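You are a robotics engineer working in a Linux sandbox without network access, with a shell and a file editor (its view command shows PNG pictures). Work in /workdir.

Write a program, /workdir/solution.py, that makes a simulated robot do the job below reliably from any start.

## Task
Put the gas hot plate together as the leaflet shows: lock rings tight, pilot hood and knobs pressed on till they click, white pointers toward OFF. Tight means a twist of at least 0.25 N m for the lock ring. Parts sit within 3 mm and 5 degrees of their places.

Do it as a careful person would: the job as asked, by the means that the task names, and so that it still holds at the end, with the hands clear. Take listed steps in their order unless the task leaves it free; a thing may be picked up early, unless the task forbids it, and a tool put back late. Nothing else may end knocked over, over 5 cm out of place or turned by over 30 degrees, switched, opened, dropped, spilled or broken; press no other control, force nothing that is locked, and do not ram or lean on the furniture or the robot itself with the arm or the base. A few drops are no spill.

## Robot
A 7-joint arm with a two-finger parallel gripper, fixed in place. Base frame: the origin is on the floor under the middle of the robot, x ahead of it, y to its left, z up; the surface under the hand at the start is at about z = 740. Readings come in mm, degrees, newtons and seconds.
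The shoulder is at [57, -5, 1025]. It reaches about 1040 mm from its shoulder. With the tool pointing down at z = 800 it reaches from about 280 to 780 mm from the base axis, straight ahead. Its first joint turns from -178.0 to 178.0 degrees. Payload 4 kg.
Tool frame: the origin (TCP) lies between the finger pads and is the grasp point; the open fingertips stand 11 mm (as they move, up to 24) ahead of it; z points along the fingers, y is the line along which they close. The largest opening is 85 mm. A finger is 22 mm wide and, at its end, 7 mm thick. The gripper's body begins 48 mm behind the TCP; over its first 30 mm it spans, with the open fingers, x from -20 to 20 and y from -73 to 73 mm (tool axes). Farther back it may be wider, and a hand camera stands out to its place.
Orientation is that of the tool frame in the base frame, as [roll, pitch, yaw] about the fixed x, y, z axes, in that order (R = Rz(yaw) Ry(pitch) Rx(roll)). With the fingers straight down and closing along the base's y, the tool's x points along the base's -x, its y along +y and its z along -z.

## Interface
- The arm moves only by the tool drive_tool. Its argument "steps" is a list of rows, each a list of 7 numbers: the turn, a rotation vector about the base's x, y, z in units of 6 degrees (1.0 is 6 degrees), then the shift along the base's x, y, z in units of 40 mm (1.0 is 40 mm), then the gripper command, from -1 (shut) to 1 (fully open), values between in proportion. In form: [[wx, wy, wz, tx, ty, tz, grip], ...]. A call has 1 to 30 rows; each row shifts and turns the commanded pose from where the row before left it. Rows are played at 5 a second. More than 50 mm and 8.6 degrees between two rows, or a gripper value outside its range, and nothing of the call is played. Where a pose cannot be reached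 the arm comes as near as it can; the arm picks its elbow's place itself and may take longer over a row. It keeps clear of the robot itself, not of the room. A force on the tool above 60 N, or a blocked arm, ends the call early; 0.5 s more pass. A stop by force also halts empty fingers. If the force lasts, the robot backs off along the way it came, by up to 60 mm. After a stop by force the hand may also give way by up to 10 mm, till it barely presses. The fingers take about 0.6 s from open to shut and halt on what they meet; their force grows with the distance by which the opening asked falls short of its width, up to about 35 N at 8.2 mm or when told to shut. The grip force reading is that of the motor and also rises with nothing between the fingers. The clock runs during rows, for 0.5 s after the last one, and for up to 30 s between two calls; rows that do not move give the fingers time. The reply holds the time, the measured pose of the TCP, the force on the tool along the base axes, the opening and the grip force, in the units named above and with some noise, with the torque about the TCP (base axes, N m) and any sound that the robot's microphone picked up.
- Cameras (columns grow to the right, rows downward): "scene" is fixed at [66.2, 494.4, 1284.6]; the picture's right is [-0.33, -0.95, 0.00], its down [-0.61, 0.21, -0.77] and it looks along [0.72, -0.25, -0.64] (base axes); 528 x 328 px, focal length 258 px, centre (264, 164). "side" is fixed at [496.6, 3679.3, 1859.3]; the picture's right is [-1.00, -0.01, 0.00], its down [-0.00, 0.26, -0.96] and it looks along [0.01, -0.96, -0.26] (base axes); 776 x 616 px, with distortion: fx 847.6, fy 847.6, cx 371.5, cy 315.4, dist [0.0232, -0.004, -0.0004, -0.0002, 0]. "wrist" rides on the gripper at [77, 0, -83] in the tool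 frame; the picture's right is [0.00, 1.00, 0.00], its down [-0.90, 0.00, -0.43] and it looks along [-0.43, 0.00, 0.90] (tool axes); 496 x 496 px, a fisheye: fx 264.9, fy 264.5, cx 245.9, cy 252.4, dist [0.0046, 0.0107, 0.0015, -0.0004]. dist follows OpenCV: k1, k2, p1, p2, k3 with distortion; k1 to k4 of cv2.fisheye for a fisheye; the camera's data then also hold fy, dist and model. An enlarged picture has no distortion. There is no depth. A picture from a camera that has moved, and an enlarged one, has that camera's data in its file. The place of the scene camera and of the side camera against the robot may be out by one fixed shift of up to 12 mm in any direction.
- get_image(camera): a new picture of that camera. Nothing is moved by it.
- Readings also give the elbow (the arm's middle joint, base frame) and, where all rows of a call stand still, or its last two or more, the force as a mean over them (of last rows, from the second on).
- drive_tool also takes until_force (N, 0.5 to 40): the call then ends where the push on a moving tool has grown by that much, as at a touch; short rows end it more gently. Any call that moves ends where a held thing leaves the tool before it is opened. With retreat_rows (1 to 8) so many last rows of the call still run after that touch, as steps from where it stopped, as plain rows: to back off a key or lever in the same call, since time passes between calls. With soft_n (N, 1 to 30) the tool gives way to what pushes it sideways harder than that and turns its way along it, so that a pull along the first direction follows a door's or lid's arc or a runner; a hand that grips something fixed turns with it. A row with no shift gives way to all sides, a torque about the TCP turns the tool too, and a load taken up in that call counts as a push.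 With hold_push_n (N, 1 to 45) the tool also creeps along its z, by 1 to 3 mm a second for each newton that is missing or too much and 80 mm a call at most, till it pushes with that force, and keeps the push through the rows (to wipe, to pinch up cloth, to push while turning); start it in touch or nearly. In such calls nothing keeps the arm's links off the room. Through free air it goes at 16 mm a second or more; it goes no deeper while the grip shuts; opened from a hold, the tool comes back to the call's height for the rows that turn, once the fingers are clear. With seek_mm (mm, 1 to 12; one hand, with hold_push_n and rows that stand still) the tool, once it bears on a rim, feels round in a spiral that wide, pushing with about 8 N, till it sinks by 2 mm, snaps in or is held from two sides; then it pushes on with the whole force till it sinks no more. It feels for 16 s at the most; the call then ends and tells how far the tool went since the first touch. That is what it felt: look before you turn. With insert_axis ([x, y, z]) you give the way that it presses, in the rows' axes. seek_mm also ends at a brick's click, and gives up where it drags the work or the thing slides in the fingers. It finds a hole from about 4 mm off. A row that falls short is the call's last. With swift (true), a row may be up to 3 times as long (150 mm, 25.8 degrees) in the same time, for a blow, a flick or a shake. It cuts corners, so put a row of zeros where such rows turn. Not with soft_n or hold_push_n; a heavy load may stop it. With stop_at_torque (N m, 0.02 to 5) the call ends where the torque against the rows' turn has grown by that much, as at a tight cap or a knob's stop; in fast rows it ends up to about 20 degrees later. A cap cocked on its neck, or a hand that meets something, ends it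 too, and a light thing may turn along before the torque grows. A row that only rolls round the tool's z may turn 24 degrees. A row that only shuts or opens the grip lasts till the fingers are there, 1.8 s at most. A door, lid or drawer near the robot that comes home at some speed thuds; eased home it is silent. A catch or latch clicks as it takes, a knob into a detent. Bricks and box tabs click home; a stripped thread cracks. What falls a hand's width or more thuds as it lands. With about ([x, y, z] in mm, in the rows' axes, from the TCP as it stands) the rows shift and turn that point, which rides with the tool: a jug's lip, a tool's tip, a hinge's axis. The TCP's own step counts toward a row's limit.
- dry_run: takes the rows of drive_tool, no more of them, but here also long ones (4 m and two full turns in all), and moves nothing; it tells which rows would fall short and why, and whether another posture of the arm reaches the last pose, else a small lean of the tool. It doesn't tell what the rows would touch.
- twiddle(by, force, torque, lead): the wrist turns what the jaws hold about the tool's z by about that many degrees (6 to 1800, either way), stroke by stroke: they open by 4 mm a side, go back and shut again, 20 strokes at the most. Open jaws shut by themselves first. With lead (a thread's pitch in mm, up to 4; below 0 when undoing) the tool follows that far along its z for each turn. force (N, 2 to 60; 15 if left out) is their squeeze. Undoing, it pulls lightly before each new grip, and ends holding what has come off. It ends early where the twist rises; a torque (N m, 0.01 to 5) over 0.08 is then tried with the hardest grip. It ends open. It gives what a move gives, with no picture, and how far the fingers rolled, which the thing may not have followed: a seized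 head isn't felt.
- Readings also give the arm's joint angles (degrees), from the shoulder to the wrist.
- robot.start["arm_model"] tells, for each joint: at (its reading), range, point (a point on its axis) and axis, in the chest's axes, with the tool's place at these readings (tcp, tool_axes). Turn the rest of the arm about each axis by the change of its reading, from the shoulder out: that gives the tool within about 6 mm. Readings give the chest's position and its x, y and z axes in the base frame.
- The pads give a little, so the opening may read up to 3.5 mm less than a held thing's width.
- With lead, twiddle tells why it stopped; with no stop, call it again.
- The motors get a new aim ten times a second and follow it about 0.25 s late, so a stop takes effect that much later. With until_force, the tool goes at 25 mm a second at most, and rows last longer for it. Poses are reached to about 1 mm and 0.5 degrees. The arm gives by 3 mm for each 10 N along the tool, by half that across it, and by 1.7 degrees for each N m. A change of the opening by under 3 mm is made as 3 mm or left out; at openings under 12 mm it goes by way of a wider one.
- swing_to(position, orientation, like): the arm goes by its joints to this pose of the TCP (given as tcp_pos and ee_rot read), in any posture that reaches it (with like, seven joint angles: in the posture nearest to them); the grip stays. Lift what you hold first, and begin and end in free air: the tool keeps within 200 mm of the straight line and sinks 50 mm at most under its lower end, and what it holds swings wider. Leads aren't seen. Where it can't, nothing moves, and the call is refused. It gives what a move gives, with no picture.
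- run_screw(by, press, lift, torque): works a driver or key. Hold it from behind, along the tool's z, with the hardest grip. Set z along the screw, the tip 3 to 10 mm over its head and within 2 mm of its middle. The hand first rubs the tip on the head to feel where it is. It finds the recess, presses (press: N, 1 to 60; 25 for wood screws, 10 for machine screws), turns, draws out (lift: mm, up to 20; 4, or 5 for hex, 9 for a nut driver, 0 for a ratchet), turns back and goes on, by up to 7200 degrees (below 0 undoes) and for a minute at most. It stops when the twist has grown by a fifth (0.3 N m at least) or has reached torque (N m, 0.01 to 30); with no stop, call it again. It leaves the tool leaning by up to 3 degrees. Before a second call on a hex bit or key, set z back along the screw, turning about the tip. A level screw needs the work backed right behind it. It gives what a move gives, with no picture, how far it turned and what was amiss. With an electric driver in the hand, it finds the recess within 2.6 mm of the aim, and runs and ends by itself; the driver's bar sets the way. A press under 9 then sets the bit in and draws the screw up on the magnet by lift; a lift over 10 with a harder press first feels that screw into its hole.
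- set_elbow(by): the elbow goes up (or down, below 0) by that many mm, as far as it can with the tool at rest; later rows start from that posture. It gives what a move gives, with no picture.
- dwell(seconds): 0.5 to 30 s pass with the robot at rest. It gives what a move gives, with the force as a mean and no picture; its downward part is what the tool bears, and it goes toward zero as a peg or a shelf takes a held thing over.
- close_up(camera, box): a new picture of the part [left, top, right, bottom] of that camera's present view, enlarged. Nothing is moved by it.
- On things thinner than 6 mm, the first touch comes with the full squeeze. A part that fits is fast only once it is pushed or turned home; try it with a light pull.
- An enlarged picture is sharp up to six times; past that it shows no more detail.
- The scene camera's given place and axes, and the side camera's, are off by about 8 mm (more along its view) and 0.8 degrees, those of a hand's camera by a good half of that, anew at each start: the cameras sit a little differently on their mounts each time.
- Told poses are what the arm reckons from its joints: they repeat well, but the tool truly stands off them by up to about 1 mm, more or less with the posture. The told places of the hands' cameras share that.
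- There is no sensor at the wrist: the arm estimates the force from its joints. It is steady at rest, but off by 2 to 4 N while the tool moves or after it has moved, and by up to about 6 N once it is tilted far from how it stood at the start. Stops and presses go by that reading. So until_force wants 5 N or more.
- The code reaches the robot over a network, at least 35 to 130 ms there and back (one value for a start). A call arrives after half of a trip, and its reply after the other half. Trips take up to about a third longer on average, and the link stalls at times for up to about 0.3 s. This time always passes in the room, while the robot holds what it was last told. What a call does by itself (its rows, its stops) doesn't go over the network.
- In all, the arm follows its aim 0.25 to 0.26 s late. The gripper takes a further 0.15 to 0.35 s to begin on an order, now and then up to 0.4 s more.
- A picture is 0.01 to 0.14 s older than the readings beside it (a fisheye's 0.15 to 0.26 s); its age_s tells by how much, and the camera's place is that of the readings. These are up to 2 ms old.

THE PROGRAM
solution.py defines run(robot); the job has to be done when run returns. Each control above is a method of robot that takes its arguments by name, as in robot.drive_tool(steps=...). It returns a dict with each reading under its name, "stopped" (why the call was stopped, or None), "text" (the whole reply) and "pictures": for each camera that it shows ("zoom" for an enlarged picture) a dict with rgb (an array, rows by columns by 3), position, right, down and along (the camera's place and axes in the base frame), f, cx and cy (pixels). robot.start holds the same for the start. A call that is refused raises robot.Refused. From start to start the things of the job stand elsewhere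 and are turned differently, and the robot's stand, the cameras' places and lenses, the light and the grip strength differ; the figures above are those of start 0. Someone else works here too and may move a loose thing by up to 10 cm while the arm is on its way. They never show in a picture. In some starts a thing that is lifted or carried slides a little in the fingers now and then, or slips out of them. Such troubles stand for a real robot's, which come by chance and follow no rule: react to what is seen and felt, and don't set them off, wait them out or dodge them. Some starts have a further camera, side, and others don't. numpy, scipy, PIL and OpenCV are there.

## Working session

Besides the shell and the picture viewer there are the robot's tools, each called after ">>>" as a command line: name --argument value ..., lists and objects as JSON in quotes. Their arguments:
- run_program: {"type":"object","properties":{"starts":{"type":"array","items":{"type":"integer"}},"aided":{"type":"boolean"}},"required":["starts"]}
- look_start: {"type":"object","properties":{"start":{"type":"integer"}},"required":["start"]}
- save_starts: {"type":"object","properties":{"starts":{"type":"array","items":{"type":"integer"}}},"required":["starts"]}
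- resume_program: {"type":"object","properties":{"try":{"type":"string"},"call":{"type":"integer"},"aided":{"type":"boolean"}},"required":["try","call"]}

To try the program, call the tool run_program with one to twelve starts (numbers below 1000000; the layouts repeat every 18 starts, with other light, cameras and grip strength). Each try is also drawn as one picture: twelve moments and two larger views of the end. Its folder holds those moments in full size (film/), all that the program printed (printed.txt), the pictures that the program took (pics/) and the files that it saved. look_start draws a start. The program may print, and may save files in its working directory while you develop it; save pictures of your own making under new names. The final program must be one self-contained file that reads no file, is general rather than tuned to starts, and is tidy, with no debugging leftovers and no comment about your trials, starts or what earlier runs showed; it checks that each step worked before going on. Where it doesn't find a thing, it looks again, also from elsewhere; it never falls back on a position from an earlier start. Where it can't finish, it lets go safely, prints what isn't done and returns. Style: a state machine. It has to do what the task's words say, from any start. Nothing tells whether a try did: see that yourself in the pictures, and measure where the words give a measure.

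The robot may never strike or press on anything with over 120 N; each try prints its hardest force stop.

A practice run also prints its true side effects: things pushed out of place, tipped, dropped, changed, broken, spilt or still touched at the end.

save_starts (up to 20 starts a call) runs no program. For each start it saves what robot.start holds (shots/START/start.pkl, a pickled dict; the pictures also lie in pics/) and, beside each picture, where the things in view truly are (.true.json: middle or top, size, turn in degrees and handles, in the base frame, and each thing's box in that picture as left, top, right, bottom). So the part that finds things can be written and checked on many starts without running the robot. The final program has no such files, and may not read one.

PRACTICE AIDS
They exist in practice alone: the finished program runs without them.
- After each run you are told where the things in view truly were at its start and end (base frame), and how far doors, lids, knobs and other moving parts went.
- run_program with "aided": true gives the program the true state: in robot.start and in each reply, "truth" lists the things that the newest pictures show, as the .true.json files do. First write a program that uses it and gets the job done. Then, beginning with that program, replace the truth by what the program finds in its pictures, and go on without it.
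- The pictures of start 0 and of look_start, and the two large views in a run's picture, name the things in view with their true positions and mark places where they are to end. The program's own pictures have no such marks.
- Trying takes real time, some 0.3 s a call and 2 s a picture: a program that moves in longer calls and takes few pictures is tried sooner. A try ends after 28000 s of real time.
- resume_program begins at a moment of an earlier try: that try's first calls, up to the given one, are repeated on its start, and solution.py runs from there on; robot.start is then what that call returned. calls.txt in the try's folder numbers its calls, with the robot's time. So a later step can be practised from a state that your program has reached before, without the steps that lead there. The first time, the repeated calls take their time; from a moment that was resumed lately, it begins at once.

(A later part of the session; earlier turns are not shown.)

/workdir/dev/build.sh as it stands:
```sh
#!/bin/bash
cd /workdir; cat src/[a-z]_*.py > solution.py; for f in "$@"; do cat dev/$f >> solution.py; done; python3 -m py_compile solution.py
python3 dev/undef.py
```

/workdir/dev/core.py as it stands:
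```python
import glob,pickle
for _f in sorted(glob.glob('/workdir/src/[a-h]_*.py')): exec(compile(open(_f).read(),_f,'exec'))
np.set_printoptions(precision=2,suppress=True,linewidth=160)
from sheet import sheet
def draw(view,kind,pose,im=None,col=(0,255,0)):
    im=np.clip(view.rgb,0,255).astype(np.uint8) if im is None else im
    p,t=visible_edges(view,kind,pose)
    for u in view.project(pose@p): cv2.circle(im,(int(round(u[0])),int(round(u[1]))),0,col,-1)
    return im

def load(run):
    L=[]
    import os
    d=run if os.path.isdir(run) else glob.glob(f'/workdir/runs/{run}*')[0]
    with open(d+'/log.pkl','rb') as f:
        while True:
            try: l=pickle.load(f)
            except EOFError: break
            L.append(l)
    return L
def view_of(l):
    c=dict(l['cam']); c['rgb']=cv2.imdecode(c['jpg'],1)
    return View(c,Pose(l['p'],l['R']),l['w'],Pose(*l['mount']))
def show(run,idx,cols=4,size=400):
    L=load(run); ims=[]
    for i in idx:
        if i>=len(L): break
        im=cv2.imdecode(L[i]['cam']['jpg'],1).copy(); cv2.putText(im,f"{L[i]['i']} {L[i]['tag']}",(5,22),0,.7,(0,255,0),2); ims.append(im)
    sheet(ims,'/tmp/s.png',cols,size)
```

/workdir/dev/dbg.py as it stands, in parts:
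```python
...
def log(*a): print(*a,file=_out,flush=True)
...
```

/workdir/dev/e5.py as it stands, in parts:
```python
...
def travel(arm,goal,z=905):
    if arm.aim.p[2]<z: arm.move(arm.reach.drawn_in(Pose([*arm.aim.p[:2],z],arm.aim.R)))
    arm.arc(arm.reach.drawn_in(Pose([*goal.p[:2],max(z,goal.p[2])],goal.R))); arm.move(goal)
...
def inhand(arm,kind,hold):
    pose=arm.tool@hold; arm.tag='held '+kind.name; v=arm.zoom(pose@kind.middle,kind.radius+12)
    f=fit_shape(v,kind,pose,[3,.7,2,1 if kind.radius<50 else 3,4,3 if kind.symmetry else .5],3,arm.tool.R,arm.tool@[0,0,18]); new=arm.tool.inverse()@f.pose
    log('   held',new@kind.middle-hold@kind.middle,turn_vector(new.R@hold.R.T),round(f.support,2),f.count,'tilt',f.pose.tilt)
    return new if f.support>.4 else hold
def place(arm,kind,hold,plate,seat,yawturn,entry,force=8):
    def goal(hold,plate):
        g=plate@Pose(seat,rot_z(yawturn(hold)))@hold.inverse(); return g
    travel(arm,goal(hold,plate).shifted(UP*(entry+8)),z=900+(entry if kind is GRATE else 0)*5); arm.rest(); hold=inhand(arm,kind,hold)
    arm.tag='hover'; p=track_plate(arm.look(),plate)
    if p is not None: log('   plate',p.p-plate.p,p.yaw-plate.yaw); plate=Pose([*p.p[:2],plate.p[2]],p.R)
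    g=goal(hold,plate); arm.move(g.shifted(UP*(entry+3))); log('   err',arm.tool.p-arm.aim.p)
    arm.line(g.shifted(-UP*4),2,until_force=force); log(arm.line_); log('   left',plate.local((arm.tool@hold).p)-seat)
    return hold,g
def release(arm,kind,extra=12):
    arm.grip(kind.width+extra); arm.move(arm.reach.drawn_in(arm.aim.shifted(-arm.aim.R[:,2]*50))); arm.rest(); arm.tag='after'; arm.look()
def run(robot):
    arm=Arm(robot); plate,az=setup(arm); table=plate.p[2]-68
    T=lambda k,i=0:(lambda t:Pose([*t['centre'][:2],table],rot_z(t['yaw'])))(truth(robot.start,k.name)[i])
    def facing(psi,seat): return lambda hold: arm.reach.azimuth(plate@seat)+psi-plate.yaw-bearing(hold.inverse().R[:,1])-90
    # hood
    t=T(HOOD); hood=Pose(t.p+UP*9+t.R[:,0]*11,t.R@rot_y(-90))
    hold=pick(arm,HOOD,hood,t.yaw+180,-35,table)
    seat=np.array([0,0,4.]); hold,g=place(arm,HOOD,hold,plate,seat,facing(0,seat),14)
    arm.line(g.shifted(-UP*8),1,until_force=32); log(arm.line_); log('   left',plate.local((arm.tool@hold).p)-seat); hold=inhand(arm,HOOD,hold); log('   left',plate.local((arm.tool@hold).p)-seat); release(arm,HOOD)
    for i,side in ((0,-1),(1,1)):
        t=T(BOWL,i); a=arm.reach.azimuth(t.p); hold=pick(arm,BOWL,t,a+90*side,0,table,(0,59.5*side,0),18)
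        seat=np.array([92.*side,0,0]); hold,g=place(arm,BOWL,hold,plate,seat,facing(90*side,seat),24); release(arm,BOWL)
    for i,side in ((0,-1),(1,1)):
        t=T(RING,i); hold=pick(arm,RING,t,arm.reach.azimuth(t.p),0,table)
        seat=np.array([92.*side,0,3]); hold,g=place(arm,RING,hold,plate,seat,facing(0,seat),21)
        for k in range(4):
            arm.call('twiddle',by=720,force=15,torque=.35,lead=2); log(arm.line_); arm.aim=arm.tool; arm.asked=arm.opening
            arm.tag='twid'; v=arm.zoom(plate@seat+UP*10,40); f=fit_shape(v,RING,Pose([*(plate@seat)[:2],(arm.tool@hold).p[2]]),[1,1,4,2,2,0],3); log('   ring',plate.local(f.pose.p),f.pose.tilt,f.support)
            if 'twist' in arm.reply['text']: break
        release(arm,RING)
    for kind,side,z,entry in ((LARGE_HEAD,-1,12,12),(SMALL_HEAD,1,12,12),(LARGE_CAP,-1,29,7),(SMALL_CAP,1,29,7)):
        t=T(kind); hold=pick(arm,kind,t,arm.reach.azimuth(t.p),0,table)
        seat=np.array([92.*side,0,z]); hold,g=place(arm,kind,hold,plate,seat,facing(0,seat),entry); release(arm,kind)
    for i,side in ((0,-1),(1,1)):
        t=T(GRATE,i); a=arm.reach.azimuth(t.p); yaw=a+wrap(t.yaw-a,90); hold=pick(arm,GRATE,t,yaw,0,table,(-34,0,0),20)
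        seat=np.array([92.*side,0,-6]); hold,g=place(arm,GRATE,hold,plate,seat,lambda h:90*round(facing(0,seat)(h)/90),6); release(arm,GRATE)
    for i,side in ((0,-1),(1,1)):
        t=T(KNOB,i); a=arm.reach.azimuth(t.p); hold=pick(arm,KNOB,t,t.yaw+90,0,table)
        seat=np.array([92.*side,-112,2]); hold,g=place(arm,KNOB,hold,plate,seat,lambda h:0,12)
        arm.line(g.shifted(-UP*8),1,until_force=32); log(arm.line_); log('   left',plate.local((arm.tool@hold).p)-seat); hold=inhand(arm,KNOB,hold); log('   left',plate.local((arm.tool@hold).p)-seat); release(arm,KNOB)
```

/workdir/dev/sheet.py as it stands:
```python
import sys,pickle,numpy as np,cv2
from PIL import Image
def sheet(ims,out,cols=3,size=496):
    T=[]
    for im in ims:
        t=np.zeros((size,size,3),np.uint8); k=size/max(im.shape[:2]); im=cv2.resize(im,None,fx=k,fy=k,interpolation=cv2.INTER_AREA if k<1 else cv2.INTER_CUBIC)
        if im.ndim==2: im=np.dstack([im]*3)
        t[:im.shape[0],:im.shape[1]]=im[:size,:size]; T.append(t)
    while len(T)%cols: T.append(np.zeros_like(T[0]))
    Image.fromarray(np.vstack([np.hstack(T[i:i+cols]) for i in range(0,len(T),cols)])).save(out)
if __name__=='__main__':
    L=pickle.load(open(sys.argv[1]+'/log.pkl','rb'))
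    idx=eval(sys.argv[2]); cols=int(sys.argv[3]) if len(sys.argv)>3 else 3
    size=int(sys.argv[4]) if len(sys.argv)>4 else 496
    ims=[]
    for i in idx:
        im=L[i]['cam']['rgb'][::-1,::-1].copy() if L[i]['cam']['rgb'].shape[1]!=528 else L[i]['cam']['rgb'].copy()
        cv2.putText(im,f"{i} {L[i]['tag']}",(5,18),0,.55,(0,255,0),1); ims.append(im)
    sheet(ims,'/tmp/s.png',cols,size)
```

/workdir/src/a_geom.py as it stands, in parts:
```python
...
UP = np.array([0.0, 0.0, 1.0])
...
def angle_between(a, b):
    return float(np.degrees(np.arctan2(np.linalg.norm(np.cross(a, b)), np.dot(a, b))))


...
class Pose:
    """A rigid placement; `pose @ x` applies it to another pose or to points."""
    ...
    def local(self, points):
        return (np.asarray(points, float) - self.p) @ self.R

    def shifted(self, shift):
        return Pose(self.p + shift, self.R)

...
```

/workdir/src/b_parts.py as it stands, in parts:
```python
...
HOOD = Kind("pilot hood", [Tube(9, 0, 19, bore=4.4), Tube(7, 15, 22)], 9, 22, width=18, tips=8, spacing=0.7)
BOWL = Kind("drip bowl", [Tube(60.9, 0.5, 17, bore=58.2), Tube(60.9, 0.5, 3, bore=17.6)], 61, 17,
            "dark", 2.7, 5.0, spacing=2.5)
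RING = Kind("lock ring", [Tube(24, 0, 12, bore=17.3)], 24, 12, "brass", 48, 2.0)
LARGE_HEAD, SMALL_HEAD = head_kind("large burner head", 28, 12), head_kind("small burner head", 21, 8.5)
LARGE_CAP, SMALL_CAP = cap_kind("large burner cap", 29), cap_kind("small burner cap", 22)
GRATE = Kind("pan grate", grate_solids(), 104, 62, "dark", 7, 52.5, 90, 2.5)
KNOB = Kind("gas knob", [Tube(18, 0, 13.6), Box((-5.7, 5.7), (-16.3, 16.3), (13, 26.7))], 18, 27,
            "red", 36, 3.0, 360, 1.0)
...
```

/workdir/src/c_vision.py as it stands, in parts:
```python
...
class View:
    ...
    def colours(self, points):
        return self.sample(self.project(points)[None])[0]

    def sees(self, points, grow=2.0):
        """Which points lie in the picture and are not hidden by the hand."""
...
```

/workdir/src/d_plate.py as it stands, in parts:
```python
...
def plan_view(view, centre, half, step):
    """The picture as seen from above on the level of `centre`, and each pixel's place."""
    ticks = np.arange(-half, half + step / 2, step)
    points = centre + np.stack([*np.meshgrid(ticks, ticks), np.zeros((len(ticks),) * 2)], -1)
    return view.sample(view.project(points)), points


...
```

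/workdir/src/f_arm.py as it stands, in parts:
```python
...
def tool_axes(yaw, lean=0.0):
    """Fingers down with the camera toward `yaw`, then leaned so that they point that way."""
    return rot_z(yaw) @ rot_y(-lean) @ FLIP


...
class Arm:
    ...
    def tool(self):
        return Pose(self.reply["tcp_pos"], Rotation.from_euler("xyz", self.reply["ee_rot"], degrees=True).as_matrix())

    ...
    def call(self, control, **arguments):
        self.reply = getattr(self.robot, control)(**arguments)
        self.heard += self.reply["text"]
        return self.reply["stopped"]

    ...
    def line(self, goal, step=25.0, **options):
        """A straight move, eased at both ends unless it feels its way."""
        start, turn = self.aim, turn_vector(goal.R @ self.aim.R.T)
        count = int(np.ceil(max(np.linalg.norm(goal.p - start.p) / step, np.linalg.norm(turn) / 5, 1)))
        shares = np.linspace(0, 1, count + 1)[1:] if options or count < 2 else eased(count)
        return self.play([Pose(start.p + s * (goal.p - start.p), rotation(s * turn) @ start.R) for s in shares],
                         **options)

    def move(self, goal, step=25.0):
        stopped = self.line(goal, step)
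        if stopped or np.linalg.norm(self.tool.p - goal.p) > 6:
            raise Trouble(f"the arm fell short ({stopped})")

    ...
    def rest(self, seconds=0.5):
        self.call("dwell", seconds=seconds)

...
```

View /tmp/s.png

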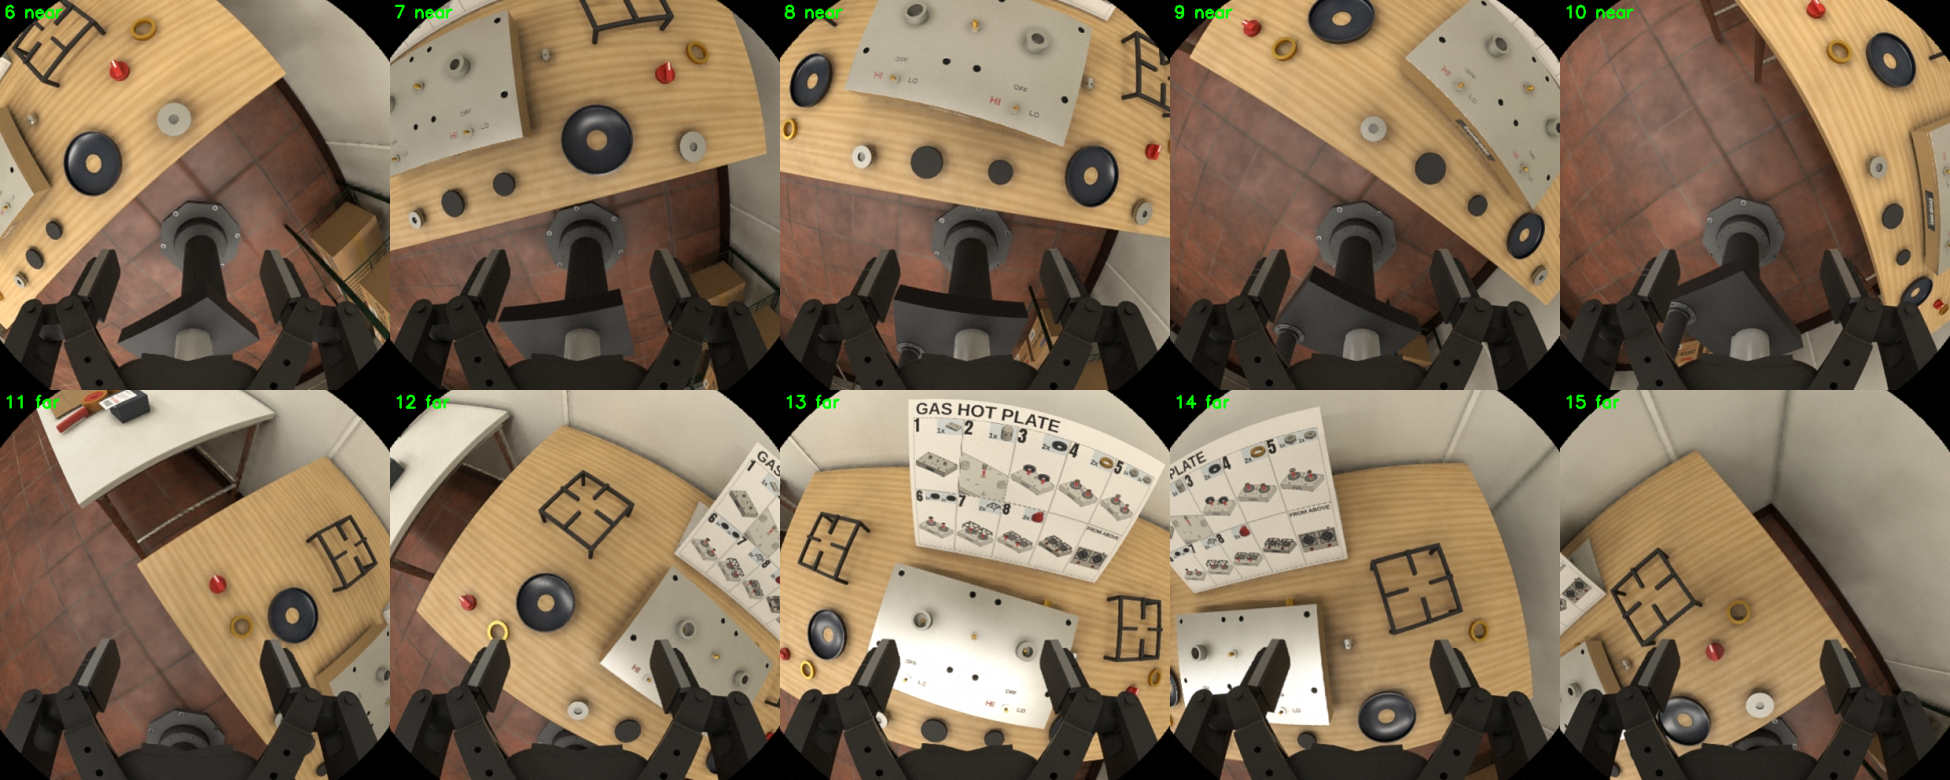

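```bash
cd /workdir; cat > /tmp/t2.py <<'E'
import sys; sys.path.insert(0,'/workdir/dev')
from core import *
KN={k.name:k for k in (HOOD,BOWL,RING,LARGE_HEAD,SMALL_HEAD,LARGE_CAP,SMALL_CAP,GRATE,KNOB)}
lev={'pilot hood':(9,0,7),'drip bowl':(2,24,54),'lock ring':(11,19,22.5),'large burner head':(24,11,25),'small burner head':(24,11,18),'large burner cap':(14,0,25),'small burner cap':(14,0,18),'gas knob':(14,8,15)}
rng=np.random.default_rng(0); crops=[]
for d in sorted(glob.glob('/workdir/runs/010_*')):
    L=load(d); plate=Pose(*pickle.load(open(d+'/plate.pkl','rb'))); T={}
    for l in L:
        for t in l['truth']: T[(t['name'],tuple(t['centre']))]=t
    V=[view_of(l) for l in L[6:]]
    P=plate@np.array([[x,y,-70] for x in np.r_[-400:-220:10,220:400:10] for y in np.r_[-100:60:10]])
    W=np.vstack([v.colours(P[v.sees(P)]) for v in V if v.sees(P).sum()>0]); wood=np.median(W,0)
    f=lambda c:np.stack([np.log((c[...,0]+8)/(c[...,1]+8)),np.log((c[...,2]+8)/(c[...,1]+8)),np.log(c.mean(-1)+8)],-1)
    q=lambda F:' '.join('%s'%np.round(np.percentile(F[:,i],[10,50,90]),2) for i in range(3))
    print(d[-7:],'wood',wood,f(wood),q(f(W)-f(wood)))
    for name,(z,r0,r1) in lev.items():
        if d[-2:] not in ('t2','10','15') or name.startswith('small'): continue
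        C=[]
        for t in T.values():
            if t['name']!=name: continue
            a=rng.uniform(0,6.3,60); r=rng.uniform(r0,r1,60); P=np.c_[t['centre'][0]+r*np.cos(a),t['centre'][1]+r*np.sin(a),np.full(60,740+z)]
            for v in V:
                if v.sees(P).all() and angle_between(v.camera.p-P[0],UP)<42: C.append(v.colours(P))
        if C: print('    ',name,q(f(np.vstack(C))-f(wood)))
    for t in T.values():
        if t['name']=='pilot hood':
            c=np.array(t['centre']); k=0
            for v in sorted(V,key=lambda v:np.linalg.norm(v.camera.p-c)):
                if v.sees(c[None],12).all() and k<4: crops.append(np.clip(plan_view(v,c,40,.5)[0],0,255).astype(np.uint8)); k+=1
sheet(crops,'/tmp/s.png',12,150)
E
python3 /tmp/t2.py
```

```text
start10 wood [201.49 165.85 108.01] [ 0.19 -0.4   5.11] [-0.13  0.01  0.03] [-0.03  0.02  0.28] [-0.83  0.01  0.17]
     pilot hood [-0.19 -0.16 -0.07] [0.18 0.33 0.39] [-0.13  0.33  0.45]
     drip bowl [-0.22 -0.2  -0.18] [0.38 0.42 0.44] [-0.98 -0.78 -0.38]
     lock ring [0.   0.09 0.1 ] [-0.53 -0.46 -0.4 ] [-0.31 -0.16  0.14]
     large burner head [-0.15 -0.14 -0.14] [0.27 0.28 0.29] [0.13 0.29 0.35]
     large burner cap [-0.15 -0.14 -0.13] [0.29 0.3  0.31] [-0.79 -0.7  -0.57]
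     gas knob [0.27 0.86 1.13] [0.06 0.19 0.28] [-0.75 -0.43  0.02]
start13 wood [195.97 152.   102.16] [ 0.24 -0.37  5.06] [-0.2  -0.    0.02] [-0.03  0.02  0.4 ] [-0.87  0.    0.15]
start15 wood [200.   159.88 106.31] [ 0.21 -0.38  5.1 ] [-0.09  0.    0.02] [-0.05 -0.    0.17] [-0.32 -0.    0.12]
     pilot hood [-0.21 -0.17 -0.1 ] [0.17 0.32 0.36] [-0.16  0.32  0.46]
     drip bowl [-0.24 -0.21 -0.18] [0.36 0.39 0.44] [-1.08 -0.85 -0.28]
     lock ring [-0.21  0.06  0.09] [-0.56 -0.49 -0.02] [-0.25 -0.16  0.35]
     large burner head [-0.17 -0.16 -0.15] [0.27 0.28 0.29] [0.22 0.3  0.35]
     large burner cap [-0.17 -0.15 -0.12] [0.27 0.29 0.31] [-0.82 -0.78 -0.75]
     gas knob [0.51 0.88 1.05] [0.07 0.18 0.28] [-0.81 -0.52 -0.19]
start16 wood [165.73 135.9   92.14] [ 0.19 -0.36  4.94] [-0.07  0.    0.03] [-0.03  0.01  0.19] [-0.58  0.    0.15]
_start2 wood [188.95 152.2   98.66] [ 0.21 -0.41  5.04] [-0.08  0.    0.02] [-0.03  0.01  0.2 ] [-0.84  0.    0.14]
     pilot hood [-0.2  -0.16 -0.11] [0.21 0.3  0.37] [-0.26  0.17  0.5 ]
     drip bowl [-0.23 -0.21 -0.18] [0.38 0.42 0.46] [-1.04 -0.83 -0.31]
     lock ring [0.05 0.07 0.09] [-0.55 -0.49 -0.43] [-0.23 -0.15 -0.03]
     large burner head [-0.16 -0.15 -0.14] [0.26 0.29 0.3 ] [0.04 0.24 0.3 ]
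     large burner cap [-0.17 -0.15 -0.13] [0.29 0.31 0.33] [-0.86 -0.75 -0.71]
     gas knob [0.44 0.79 0.97] [0.07 0.22 0.3 ] [-0.72 -0.42 -0.09]
_start5 wood [178.93 146.7   94.64] [ 0.19 -0.41  5.  ] [-0.09  0.01  0.03] [-0.04  0.01  0.21] [-0.64  0.01  0.16]
_start8 wood [170.22 136.88  90.61] [ 0.21 -0.38  4.95] [-0.05  0.    0.02] [-0.04  0.01  0.17] [-0.54  0.    0.14]
_start9 wood [178.21 145.79  97.5 ] [ 0.19 -0.38  5.  ] [-0.14  0.01  0.03] [-0.03  0.    0.28] [-0.62  0.01  0.14]
```

View /tmp/s.png

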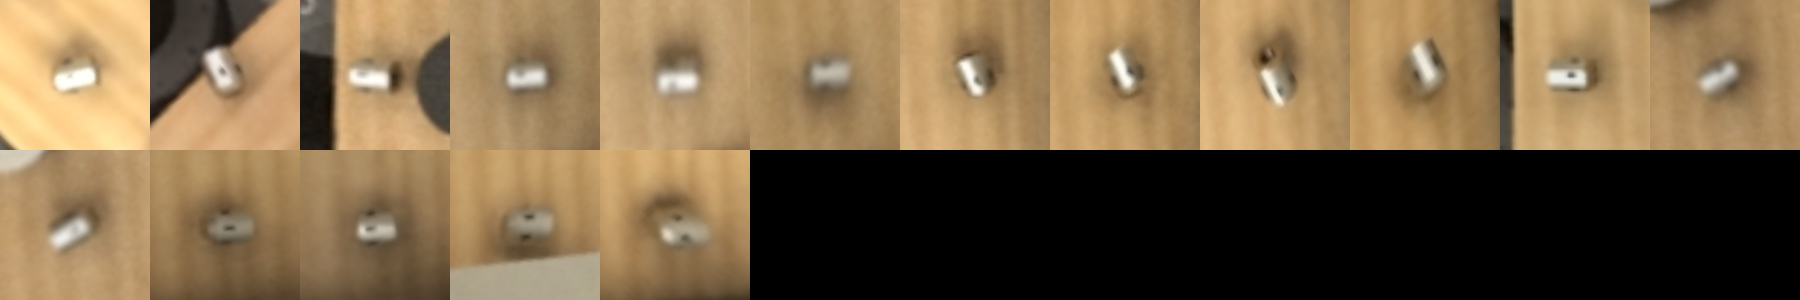

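```bash
cd /workdir; python3 - <<'E'
s=open('dev/e5.py').read()
s=s.replace("table=plate.p[2]-68","table=plate.p[2]-70")
s=s.replace("    g=goal(hold,plate); arm.move(g.shifted(UP*(entry+3)));","""    g=goal(hold,plate)
    if seat[0]<=0:
        for o in ((1,0),(-1,0),(0,1),(0,-1),(2,0),(-2,0),(0,2),(3,0)):
            d=plate.R@[*o,0]; arm.move(g.shifted(UP*(entry+4)+d)); e=plate.R.T@(arm.tool.p-g.p); st=arm.line(g.shifted(UP*(entry-6.5)+d),1.5,until_force=8)
            log('   TRY',o,e[:2],'->',plate.R.T@(arm.tool.p-g.p)-UP*entry,'stop' if st else '',arm.reply['ft_force']); arm.move(arm.aim.shifted(UP*(g.p[2]+entry+4-arm.aim.p[2])))
        arm.rest(); hold=inhand(arm,kind,hold); g=goal(hold,plate)
    arm.move(g.shifted(UP*(entry+3)));""")
a=s.index("    arm.line(g.shifted(-UP*8),1,until_force=32); log(arm.line_); log('   left',plate.local((arm.tool@hold).p)-seat); hold=inhand(arm,HOOD"); b=s.index("\n",a)
s=s[:a]+"""    arm.line(g.shifted(-UP*4),1,until_force=15); log(arm.line_); release(arm,HOOD)
    arm.asked=0; top=Pose(plate@[0,0,26+23.8],tool_axes(az)); travel(arm,top.shifted(UP*12),z=930)
    arm.line(top.shifted(-UP*0),1,until_force=8); log(arm.line_)
    for k in range(12):
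        arm.line(arm.aim.shifted(-UP*1),1); arm.rest(); log('press',k,arm.tool.p[2],arm.aim.p[2],arm.reply['ft_force'],'snap' in arm.heard)
        if 'snap' in arm.heard or 'click' in arm.heard: break
    arm.move(top.shifted(UP*40))"""+s[b:]
s=s.replace("""            if 'twist' in arm.reply['text']: break
""","""            if 'twist' in arm.reply['text']: break
        if side==1:
            for tq in (.5,.7,1.,1.4):
                arm.call('twiddle',by=90,force=15,torque=tq,lead=1.5); log(arm.line_); arm.aim=arm.tool; arm.asked=arm.opening
""")
s=s.replace("side,0,z]); hold","side,0,z-2]); hold").replace("[92.*side,0,-6]","[92.*side,0,-8]").replace("(h)/90),6)","(h)/90),8)").replace("SMALL_HEAD,1,12,12)","SMALL_HEAD,1,12,14)").replace("LARGE_HEAD,-1,12,12)","LARGE_HEAD,-1,12,14)")
s=s.replace("""    for i,side in ((0,-1),(1,1)):
        t=T(KNOB,i)""","""    KNOB.width=11.5; KNOB.tips=14.6
    for i,side in ((0,-1),):
        t=T(KNOB,i)""").replace("[92.*side,-112,2]","[92.*side,-112,4]").replace("lambda h:0,12)","lambda h:0,10)")
s=s.replace("    arm.line(g.shifted(-UP*4),2,until_force=force)","    arm.line(g.shifted(-UP*5),2,until_force=force)")
open('dev/e7.py','w').write(s)
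E
dev/build.sh dbg.py e7.py; grep -n '"range"\|range' start0/pics/000_wrist.json | head -3; python3 -c "
import pickle; s=pickle.load(open('/workdir/shots/0/start.pkl','rb')); print(s['arm_model']['range'])"
```

```text
[[-175.0, 175.0], [-126.0, 126.0], [-175.0, 175.0], [2.0, 145.0], [-175.0, 175.0], [-117.0, 117.0], [-175.0, 175.0]]
```

>>> run_program --starts '[19]' --aided true

```text
start 19: the program ran to its end; ended at 871 s after 536 calls; force stops 0; side effects: none; picture: runs/011_start19/film.png
truly, at the start (base frame, mm): gas hot plate middle [602.0, -4.0, 786.0], turned -90.0 degrees; drip bowl middle [398.0, 301.0, 748.0], turned 89.0 degrees; large burner head middle [419.0, -180.0, 752.0], turned -96.0 degrees; large burner cap middle [519.0, 257.0, 747.0], turned -52.0 degrees; pan grate middle [673.0, 319.0, 771.0], turned 23.0 degrees; drip bowl middle [481.0, -289.0, 748.0], turned -91.0 degrees; small burner head middle [429.0, 417.0, 752.0], turned 1.0 degrees; small burner cap middle [419.0, -8.0, 747.0], turned -147.0 degrees; pan grate middle [677.0, -329.0, 771.0], turned -165.0 degrees; lock ring middle [475.0, 488.0, 746.0], turned 114.0 degrees; gas knob middle [573.0, 472.0, 753.0], turned -64.0 degrees; lock ring middle [430.0, -440.0, 746.0], turned -44.0 degrees; gas knob middle [624.0, -491.0, 753.0], turned -151.0 degrees; pilot hood middle [400.0, -71.0, 749.0], turned 96.0 degrees
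truly, at the end (base frame, mm): gas hot plate middle [602.0, -4.0, 786.0], turned -90.0 degrees; drip bowl middle [620.0, 88.0, 818.0], turned 57.0 degrees; large burner head middle [621.0, 88.0, 832.0], turned -62.0 degrees; large burner cap middle [621.0, 88.0, 844.0], turned -71.0 degrees; pan grate middle [620.0, 89.0, 833.0], turned 0.0 degrees; drip bowl middle [619.0, -95.0, 818.0], turned -66.0 degrees; small burner head middle [619.0, -96.0, 832.0], turned -58.0 degrees; small burner cap middle [619.0, -96.0, 844.0], turned -156.0 degrees; pan grate middle [620.0, -95.0, 833.0], turned 180.0 degrees; lock ring middle [422.0, 485.0, 746.0], turned 113.0 degrees; gas knob middle [508.0, 89.0, 828.0], turned -87.0 degrees; lock ring middle [620.0, -96.0, 819.0], turned 156.0 degrees; gas knob middle [624.0, -491.0, 753.0], turned -151.0 degrees; pilot hood middle [393.0, -39.0, 749.0], turned 21.0 degrees; leaflet middle [906.0, -40.0, 873.0], turned -89.0 degrees
```

```bash
cd /workdir; python3 - <<'E'
import sys; sys.path.insert(0,'/workdir/dev')
from core import *
L=load('011'); last={}
for l in L:
    for t in l['truth'] or []:
        if t['name'] in('pilot hood','lock ring') and t['centre'][2]<755 and t['centre'][1]>-200:
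            k=t['name']; v=(t['centre'],t['yaw'])
            if last.get(k)!=v: print(l['i'],l['tag'],l['p'],k,v); last[k]=v
E
grep -v "dwell\|^   err\|^   held\|^   plate" runs/011_start19/out.txt | sed 's/the force on the tool changed.*//; s/\[[-0-9., ]*\] \[[-0-9., ]*\] F/F/' | awk '/lock ring seen/{n++} {if(n>=2 || /bowl/ || (b==1)) print} /drip bowl seen/{b++}' | cut -c1-230 | grep -v "^#.*drive_tool 7 .*w [0-9.]* 0.[0-9]$"
```

```text
0  [ 620.4   -4.4 1000.1] lock ring ([475.0, 488.0, 746.0], 114.0)
0  [ 620.4   -4.4 1000.1] pilot hood ([400.0, -71.0, 749.0], 96.0)
8 held pilot hood [600.4  -3.4 858.5] pilot hood ([393.0, -39.0, 749.0], 21.0)
24 held lock ring [473.8 487.6 803.1] lock ring ([422.0, 485.0, 746.0], 113.0)
drip bowl seen [396.52 300.74 740.38] yaw 89.0 tilt 0.0 0.6578466296195984 295 [-1.48 -0.26 -0.08]
   TRY (1, 0) [ 0.73 -0.38] -> [ 0.83  0.32 -7.15]  [-2.5, 1.9, -0.9]
   TRY (-1, 0) [-1.47 -0.19] -> [-1.27 -0.18 -4.05]  [-4.3, 0.8, 5.3]
   TRY (0, 1) [0.03 0.82] -> [-0.27  0.52 -7.35]  [-1.3, 0.7, -0.2]
   TRY (0, -1) [-0.17 -0.78] -> [-0.47 -0.88 -7.05]  [-1.9, 1.2, 0.6]
   TRY (2, 0) [ 2.03 -0.08] -> [ 1.23  0.12 -7.45]  [-1.1, 1.8, 0.7]
   TRY (-2, 0) [-1.97  0.61] -> [-2.47  0.21 -2.75] stop [-2.0, 0.6, 3.0]
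   TRY (0, 2) [-0.18  2.72] -> [-0.18  2.42 -3.15]  [-3.2, 1.8, 5.3]
   TRY (3, 0) [2.63 0.23] -> [ 2.83  0.43 -3.55]  [-0.9, 1.4, 5.9]
#149 drive_tool 16 {'until_force': 8} 207.3 F [-1.1, 0.8, 1.5] T [-0.3, -0.12, 0.19] w 4.5 28.6 stopped in row 16: 
   left [-0.65 -0.44  1.48]
drip bowl seen [ 480.95 -288.05  740.6 ] yaw -91.0 tilt 0.0 0.7739463448524475 298 [-0.05  0.95  0.14]
lock ring seen [ 429.68 -439.27  740.67] yaw -44.0 tilt 0.0 0.935151037826991 269 [-0.32  0.73  0.21]
#254 drive_tool 15 {'until_force': 8} 347.6 F [-0.7, 2.1, -0.3] T [-0.46, -0.26, 0.04] w 47.2 30.2 stopped in row 11: 
   left [0.13 0.6  9.55]
#255 twiddle  {'by': 720, 'force': 15, 'torque': 0.35, 'lead': 2} 399.5 F [-0.9, 0.3, 0.6] T [-0.29, -0.12, -0.01] w 70.7 0.0 mean force: [-0.88, 0.39, 0.67] fingers rolled: 720.0 strokes: 5
   ring [91.75  0.61 10.01] 1.3793909155869855 0.3595524507221257
#257 twiddle  {'by': 720, 'force': 15, 'torque': 0.35, 'lead': 2} 464.6 F [-0.5, 2.6, 0.4] T [-0.44, -0.1, -0.2] w 70.0 0.1 mean force: [-0.35, 2.58, 0.34] fingers rolled: 561.0 strokes: 6 stopped: the twist at the wrist rose to t
   ring [91.65 -0.43  9.6 ] 0.8023672286836631 0.3739155049498636
#259 twiddle  {'by': 90, 'force': 15, 'torque': 0.5, 'lead': 1.5} 477.4 F [0.0, 1.6, -0.7] T [-0.46, -0.18, -0.14] w 70.0 0.1 mean force: [0.12, 1.73, -0.64] fingers rolled: 1.0 strokes: 2 stopped: the twist at the wrist rose to t
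#260 twiddle  {'by': 90, 'force': 15, 'torque': 0.7, 'lead': 1.5} 487.1 F [-0.8, 1.1, 1.8] T [-0.3, -0.16, -0.15] w 70.0 0.0 mean force: [-1.04, 1.17, 2.33] fingers rolled: 90.0 strokes: 2
#261 twiddle  {'by': 90, 'force': 15, 'torque': 1.0, 'lead': 1.5} 503.6 F [-0.2, -0.2, 0.2] T [-0.23, -0.02, -0.03] w 70.0 0.2 mean force: [-0.16, -0.03, 0.19] fingers rolled: 90.0 strokes: 2
#262 twiddle  {'by': 90, 'force': 15, 'torque': 1.4, 'lead': 1.5} 519.4 F [0.0, 1.0, -0.3] T [-0.23, -0.13, 0.12] w 69.3 0.2 mean force: [-0.23, 0.94, -0.23] fingers rolled: 90.0 strokes: 2
large burner head seen [ 418.6  -178.68  740.41] yaw -96.0 tilt 0.0 0.9277882241551519 216 [-0.4   1.32 -0.05]
   TRY (1, 0) [ 1.62 -0.17] -> [ 0.42 -0.47 -7.45]  [-0.5, 1.5, 0.4]
   TRY (-1, 0) [-1.28 -0.28] -> [-0.38 -0.37 -6.85]  [-1.3, -0.2, 0.2]
   TRY (0, 1) [0.02 0.73] -> [-0.18  0.53 -7.55]  [-0.2, 0.7, 0.5]
   TRY (0, -1) [-0.08 -1.07] -> [ 0.02 -0.57 -6.25]  [1.8, -1.8, 2.1]
   TRY (2, 0) [ 2.22 -0.76] -> [ 0.62 -0.17 -7.25]  [-0.2, 2.8, 1.4]
   TRY (-2, 0) [-1.58  0.12] -> [-2.18 -0.68 -1.65] stop [-1.9, 0.8, 0.4]
   TRY (0, 2) [-0.59  2.13] -> [ 0.12  0.73 -2.75] stop [-1.3, 1.0, 1.2]
   TRY (3, 0) [ 4.02 -0.26] -> [ 3.02 -0.46 -1.85] stop [-0.2, 1.9, 0.4]
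#312 drive_tool 11 {'until_force': 8} 587.8 F [-1.0, 1.5, 1.8] T [-0.53, -0.22, 0.08] w 56.0 30.2 stopped in row 11: 
   left [-0.09  0.24  0.35]
small burner head seen [428.26 416.51 740.64] yaw 1.0 tilt 0.0 0.9105500500983529 193 [-0.74 -0.49  0.17]
#336 drive_tool 11 {'until_force': 8} 621.2 F [0.4, 0.4, 1.9] T [-0.13, 0.01, -0.05] w 42.0 30.8 stopped in row 11: 
   left [0.06 0.4  0.42]
large burner cap seen [517.49 257.24 739.4 ] yaw -52.0 tilt 0.0 1.0 138 [-1.51  0.24 -1.06]
   TRY (1, 0) [ 1.69 -0.71] -> [ 1.49  0.39 -0.85] stop [-1.4, 1.5, 1.7]
   TRY (-1, 0) [-0.21 -0.12] -> [-0.41 -1.22 -6.15]  [-1.2, -0.4, -0.7]
   TRY (0, 1) [0.89 0.29] -> [ 0.89  0.49 -0.95] stop [-1.0, 2.2, 1.0]
   TRY (0, -1) [ 0.49 -1.42] -> [ 0.29 -1.52 -6.75]  [0.0, 1.7, -1.1]
   TRY (2, 0) [ 2.49 -0.41] -> [ 2.59 -0.21 -0.85] stop [-2.2, 0.6, 0.6]
   TRY (-2, 0) [-1.21 -0.32] -> [-1.41 -0.22 -0.85] stop [-0.7, 1.1, 1.1]
   TRY (0, 2) [-0.12  1.48] -> [-0.22  1.58 -0.95] stop [-1.9, 0.8, 1.2]
   TRY (3, 0) [ 3.49 -0.11] -> [ 3.79 -0.31 -0.75] stop [-0.7, 2.3, 1.7]
#386 drive_tool 8 {'until_force': 8} 682.4 F [-2.0, 1.8, 1.2] T [-0.33, -0.54, 0.14] w 57.0 30.9 stopped in row 8: 
   left [ 0.63 -0.03 -0.67]
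small burner cap seen [417.64  -7.61 739.27] yaw -147.0 tilt 0.0 1.0 108 [-1.36  0.39 -1.19]
#409 drive_tool 8 {'until_force': 8} 710.9 F [-2.2, 0.3, 1.5] T [-0.12, -0.36, -0.05] w 43.0 30.4 stopped in row 8: 
   left [ 0.42 -0.69  1.19]
pan grate seen [671.54 319.69 740.  ] yaw 23.5 tilt 0.0 0.8189533352851868 707 [-1.46  0.69 -0.46]
   TRY (1, 0) [ 0.61 -0.52] -> [ 1.31 -0.62 -7.02]  [-0.5, 2.7, -5.2]
   TRY (-1, 0) [-1.09 -0.53] -> [-0.49 -0.63 -6.72]  [-1.6, 0.8, -4.1]
   TRY (0, 1) [0.31 0.38] -> [ 1.01  0.48 -6.82]  [-1.1, 1.5, -4.3]
   TRY (0, -1) [ 0.21 -1.32] -> [ 0.41 -0.72 -6.42]  [0.1, 1.1, -4.2]
   TRY (2, 0) [ 2.11 -0.52] -> [ 1.71 -1.02 -6.52]  [-0.6, 4.0, -3.0]
   TRY (-2, 0) [-1.79 -0.63] -> [-0.49 -0.23 -2.02] stop [-1.0, -1.4, -3.0]
   TRY (0, 2) [0.51 0.98] -> [ 0.41  0.68 -6.92]  [-0.1, -0.7, -4.4]
   TRY (3, 0) [ 3.61 -0.01] -> [ 3.41 -0.31 -0.92] stop [-2.1, 1.1, -1.7]
#458 drive_tool 8 {'until_force': 8} 771.2 F [-1.3, 0.3, -2.8] T [-0.28, -0.41, -0.03] w 8.0 30.9 stopped in row 8: 
   left [ 0.26 -0.79 -0.82]
pan grate seen [ 676.11 -328.5   740.05] yaw -164.9 tilt 0.0 0.8257790207862854 706 [-0.89  0.5  -0.41]
#481 drive_tool 8 {'until_force': 8} 800.7 F [-0.2, 1.0, -2.5] T [-0.51, 0.03, -0.05] w 8.0 30.6 stopped in row 8: 
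   left [-0.17 -0.07 -0.63]
gas knob seen [571.48 471.99 739.93] yaw -64.3 tilt 0.0 0.938847499229696 298 [-1.52 -0.01 -0.53]
   TRY (1, 0) [ 1.61 -1.01] -> [ 1.31 -0.51 -7.34]  [-0.1, 0.9, 1.6]
   TRY (-1, 0) [-0.79 -0.81] -> [-0.29 -0.61 -7.24]  [-0.2, -1.4, 0.2]
   TRY (0, 1) [ 0.41 -0.11] -> [ 0.11  0.09 -7.74]  [-0.2, 0.8, 0.5]
   TRY (0, -1) [ 0.42 -1.61] -> [ 0.21 -1.21 -7.04]  [3.6, -1.2, 1.1]
   TRY (2, 0) [ 2.71 -0.8 ] -> [ 2.51 -1.   -0.44] stop [-1.5, 1.4, 2.4]
   TRY (-2, 0) [-2.19 -0.72] -> [-2.29 -0.82 -0.44] stop [-1.6, 0.9, 0.8]
   TRY (0, 2) [0.71 1.09] -> [ 0.41  1.09 -0.44] stop [-1.4, 1.5, 1.5]
   TRY (3, 0) [ 3.01 -0.3 ] -> [ 3.11 -0.6  -0.24] stop [0.1, -0.4, 0.2]
#530 drive_tool 9 {'until_force': 8} 864.4 F [-1.2, 1.5, 1.8] T [-0.5, -0.4, 0.04] w 11.9 30.9 stopped in row 9: 
   left [ 0.56 -0.69  0.08]
#531 drive_tool 9 {'until_force': 32} 866.8 F [-4.1, -0.3, 16.4] T [-0.49, -0.37, 0.04] w 11.9 31.0
   left [ 0.26  0.01 -0.32]
   left [0.27 0.29 0.26]
```

```bash
cd /workdir; grep "twiddle" runs/011_start19/trace.txt | sed 's/.*fingers rolled/rolled/' | cut -c1-200 | tail -6; grep -c heard runs/011_start19/trace.txt; grep heard runs/011_start19/trace.txt | cut -c1-60 ; grep -o "heard.* q" runs/011_start19/trace.txt; tail -22 runs/011_start19/out.txt | grep -v TRY | cut -c1-170;  python3 - <<'E'
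import sys; sys.path.insert(0,'/workdir/dev')
from core import *
L=load('011'); n=len(L)
print([(l['i'],[(t['yaw'],t['tilt']) for t in l['truth'] if t['name']=='gas knob' and t['centre'][1]>0],round(Pose(R=l['R']).yaw,1)) for l in L[-7:]])
print([(l['i'],l['tag']) for l in L[22:44]])
show('011',[6,23,33,34,37,n-7,n-6,n-5,n-2,n-1],5,390)
E
```

```text
rolled: 720.0 strokes: 5 q [13.6, 52.0, 46.3, 77.5, -38.5, 66.7, -152.8]
rolled: 561.0 strokes: 6 stopped: the twist at the wrist rose to the torque asked for q [-6.3, 45.9, 7.3, 76.4, -7.0, 58.4, -20.3]
rolled: 1.0 strokes: 2 stopped: the twist at the wrist rose to the torque asked for q [-5.9, 45.9, 8.2, 76.5, -7.7, 58.2, -23.1]
rolled: 90.0 strokes: 2 q [6.0, 48.1, 30.7, 77.4, -26.4, 61.6, -99.8]
rolled: 90.0 strokes: 2 q [9.1, 49.3, 37.3, 77.8, -32.2, 63.4, -124.9]
rolled: 90.0 strokes: 2 q [12.3, 51.2, 43.9, 77.4, -37.0, 66.2, -151.1]
1
#36 drive_tool 18  62.9 [402.9, -81.4, 899.8] [-178.7, 34.0,
heard: thud stopped in row 1: the held thing left the tool; the commanded pose is now the measured one q
gas knob seen [571.48 471.99 739.93] yaw -64.3 tilt 0.0 0.938847499229696 298 [-1.52 -0.01 -0.53]
#491 drive_tool 7 {'until_force': 8} 816.0 [570.5, 471.9, 778.3] [180.0, 0.3, 26.2] F [-0.6, 1.8, 0.9] T [-0.28, -0.16, -0.01] w 25.5 0.0
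#493 dwell  {'seconds': 0.5} 818.3 [570.6, 472.0, 778.7] [180.0, 0.2, 26.2] F [-0.5, 1.6, 0.8] T [-0.28, -0.14, -0.01] w 11.9 30.8 mean force: [-0.55, 1.61, 0.72]
#495 dwell  {'seconds': 0.5} 821.3 [570.8, 472.1, 818.6] [180.0, 0.2, 26.2] F [-1.0, 1.3, -1.0] T [-0.48, -0.27, -0.32] w 11.9 30.9 mean force: [-0.93, 1.28, -1.0]
   held [-0.01 -0.23  0.1 ] [0.33 0.6  0.26] 0.73 153 tilt 0.6849159485083864
   held [-0.01 -0.    0.03] [ 0.01  0.02 -0.02] 0.74 153 tilt 0.07570494155026676
   held [ 0.01  0.01 -0.02] [ 0.01 -0.04 -0.07] 0.72 152 tilt 0.06117959225015357
   err [-0.89 -0.12 -0.52]
#530 drive_tool 9 {'until_force': 8} 864.4 [506.4, 89.1, 852.9] [179.6, 0.8, 0.7] F [-1.2, 1.5, 1.8] T [-0.5, -0.4, 0.04] w 11.9 30.9 stopped in row 9: the force on the t
   left [ 0.56 -0.69  0.08]
#531 drive_tool 9 {'until_force': 32} 866.8 [506.9, 89.4, 852.5] [179.6, 0.5, 0.6] F [-4.1, -0.3, 16.4] T [-0.49, -0.37, 0.04] w 11.9 31.0
   left [ 0.26  0.01 -0.32]
   held [-0.4  -0.01 -0.56] [-0.1   2.88  0.22] 0.63 145 tilt 3.172779307350936
   left [0.27 0.29 0.26]
[(73, [(-64.0, 0)], 26.1), (74, [(-64.0, 0)], 26.2), (75, [(-89.0, 1)], 0.7), (76, [(-89.0, 1)], 0.7), (77, [(-89.0, 1)], 0.7), (78, [(-89.0, 0)], 0.6), (79, [(-87.0, 0)], 0.6)]
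[(22, 'after'), (23, 'pre lock ring'), (24, 'held lock ring'), (25, 'held lock ring'), (26, 'hover'), (27, 'held lock ring'), (28, 'twid'), (29, 'twid'), (30, 'twid'), (31, 'twid'), (32, 'after'), (33, 'pre lock ring'), (34, 'held lock ring'), (35, 'held lock ring'), (36, 'hover'), (37, 'twid'), (38, 'twid'), (39, 'after'), (40, 'pre large burner head'), (41, 'held large burner head'), (42, 'held large burner head'), (43, 'hover')]
```

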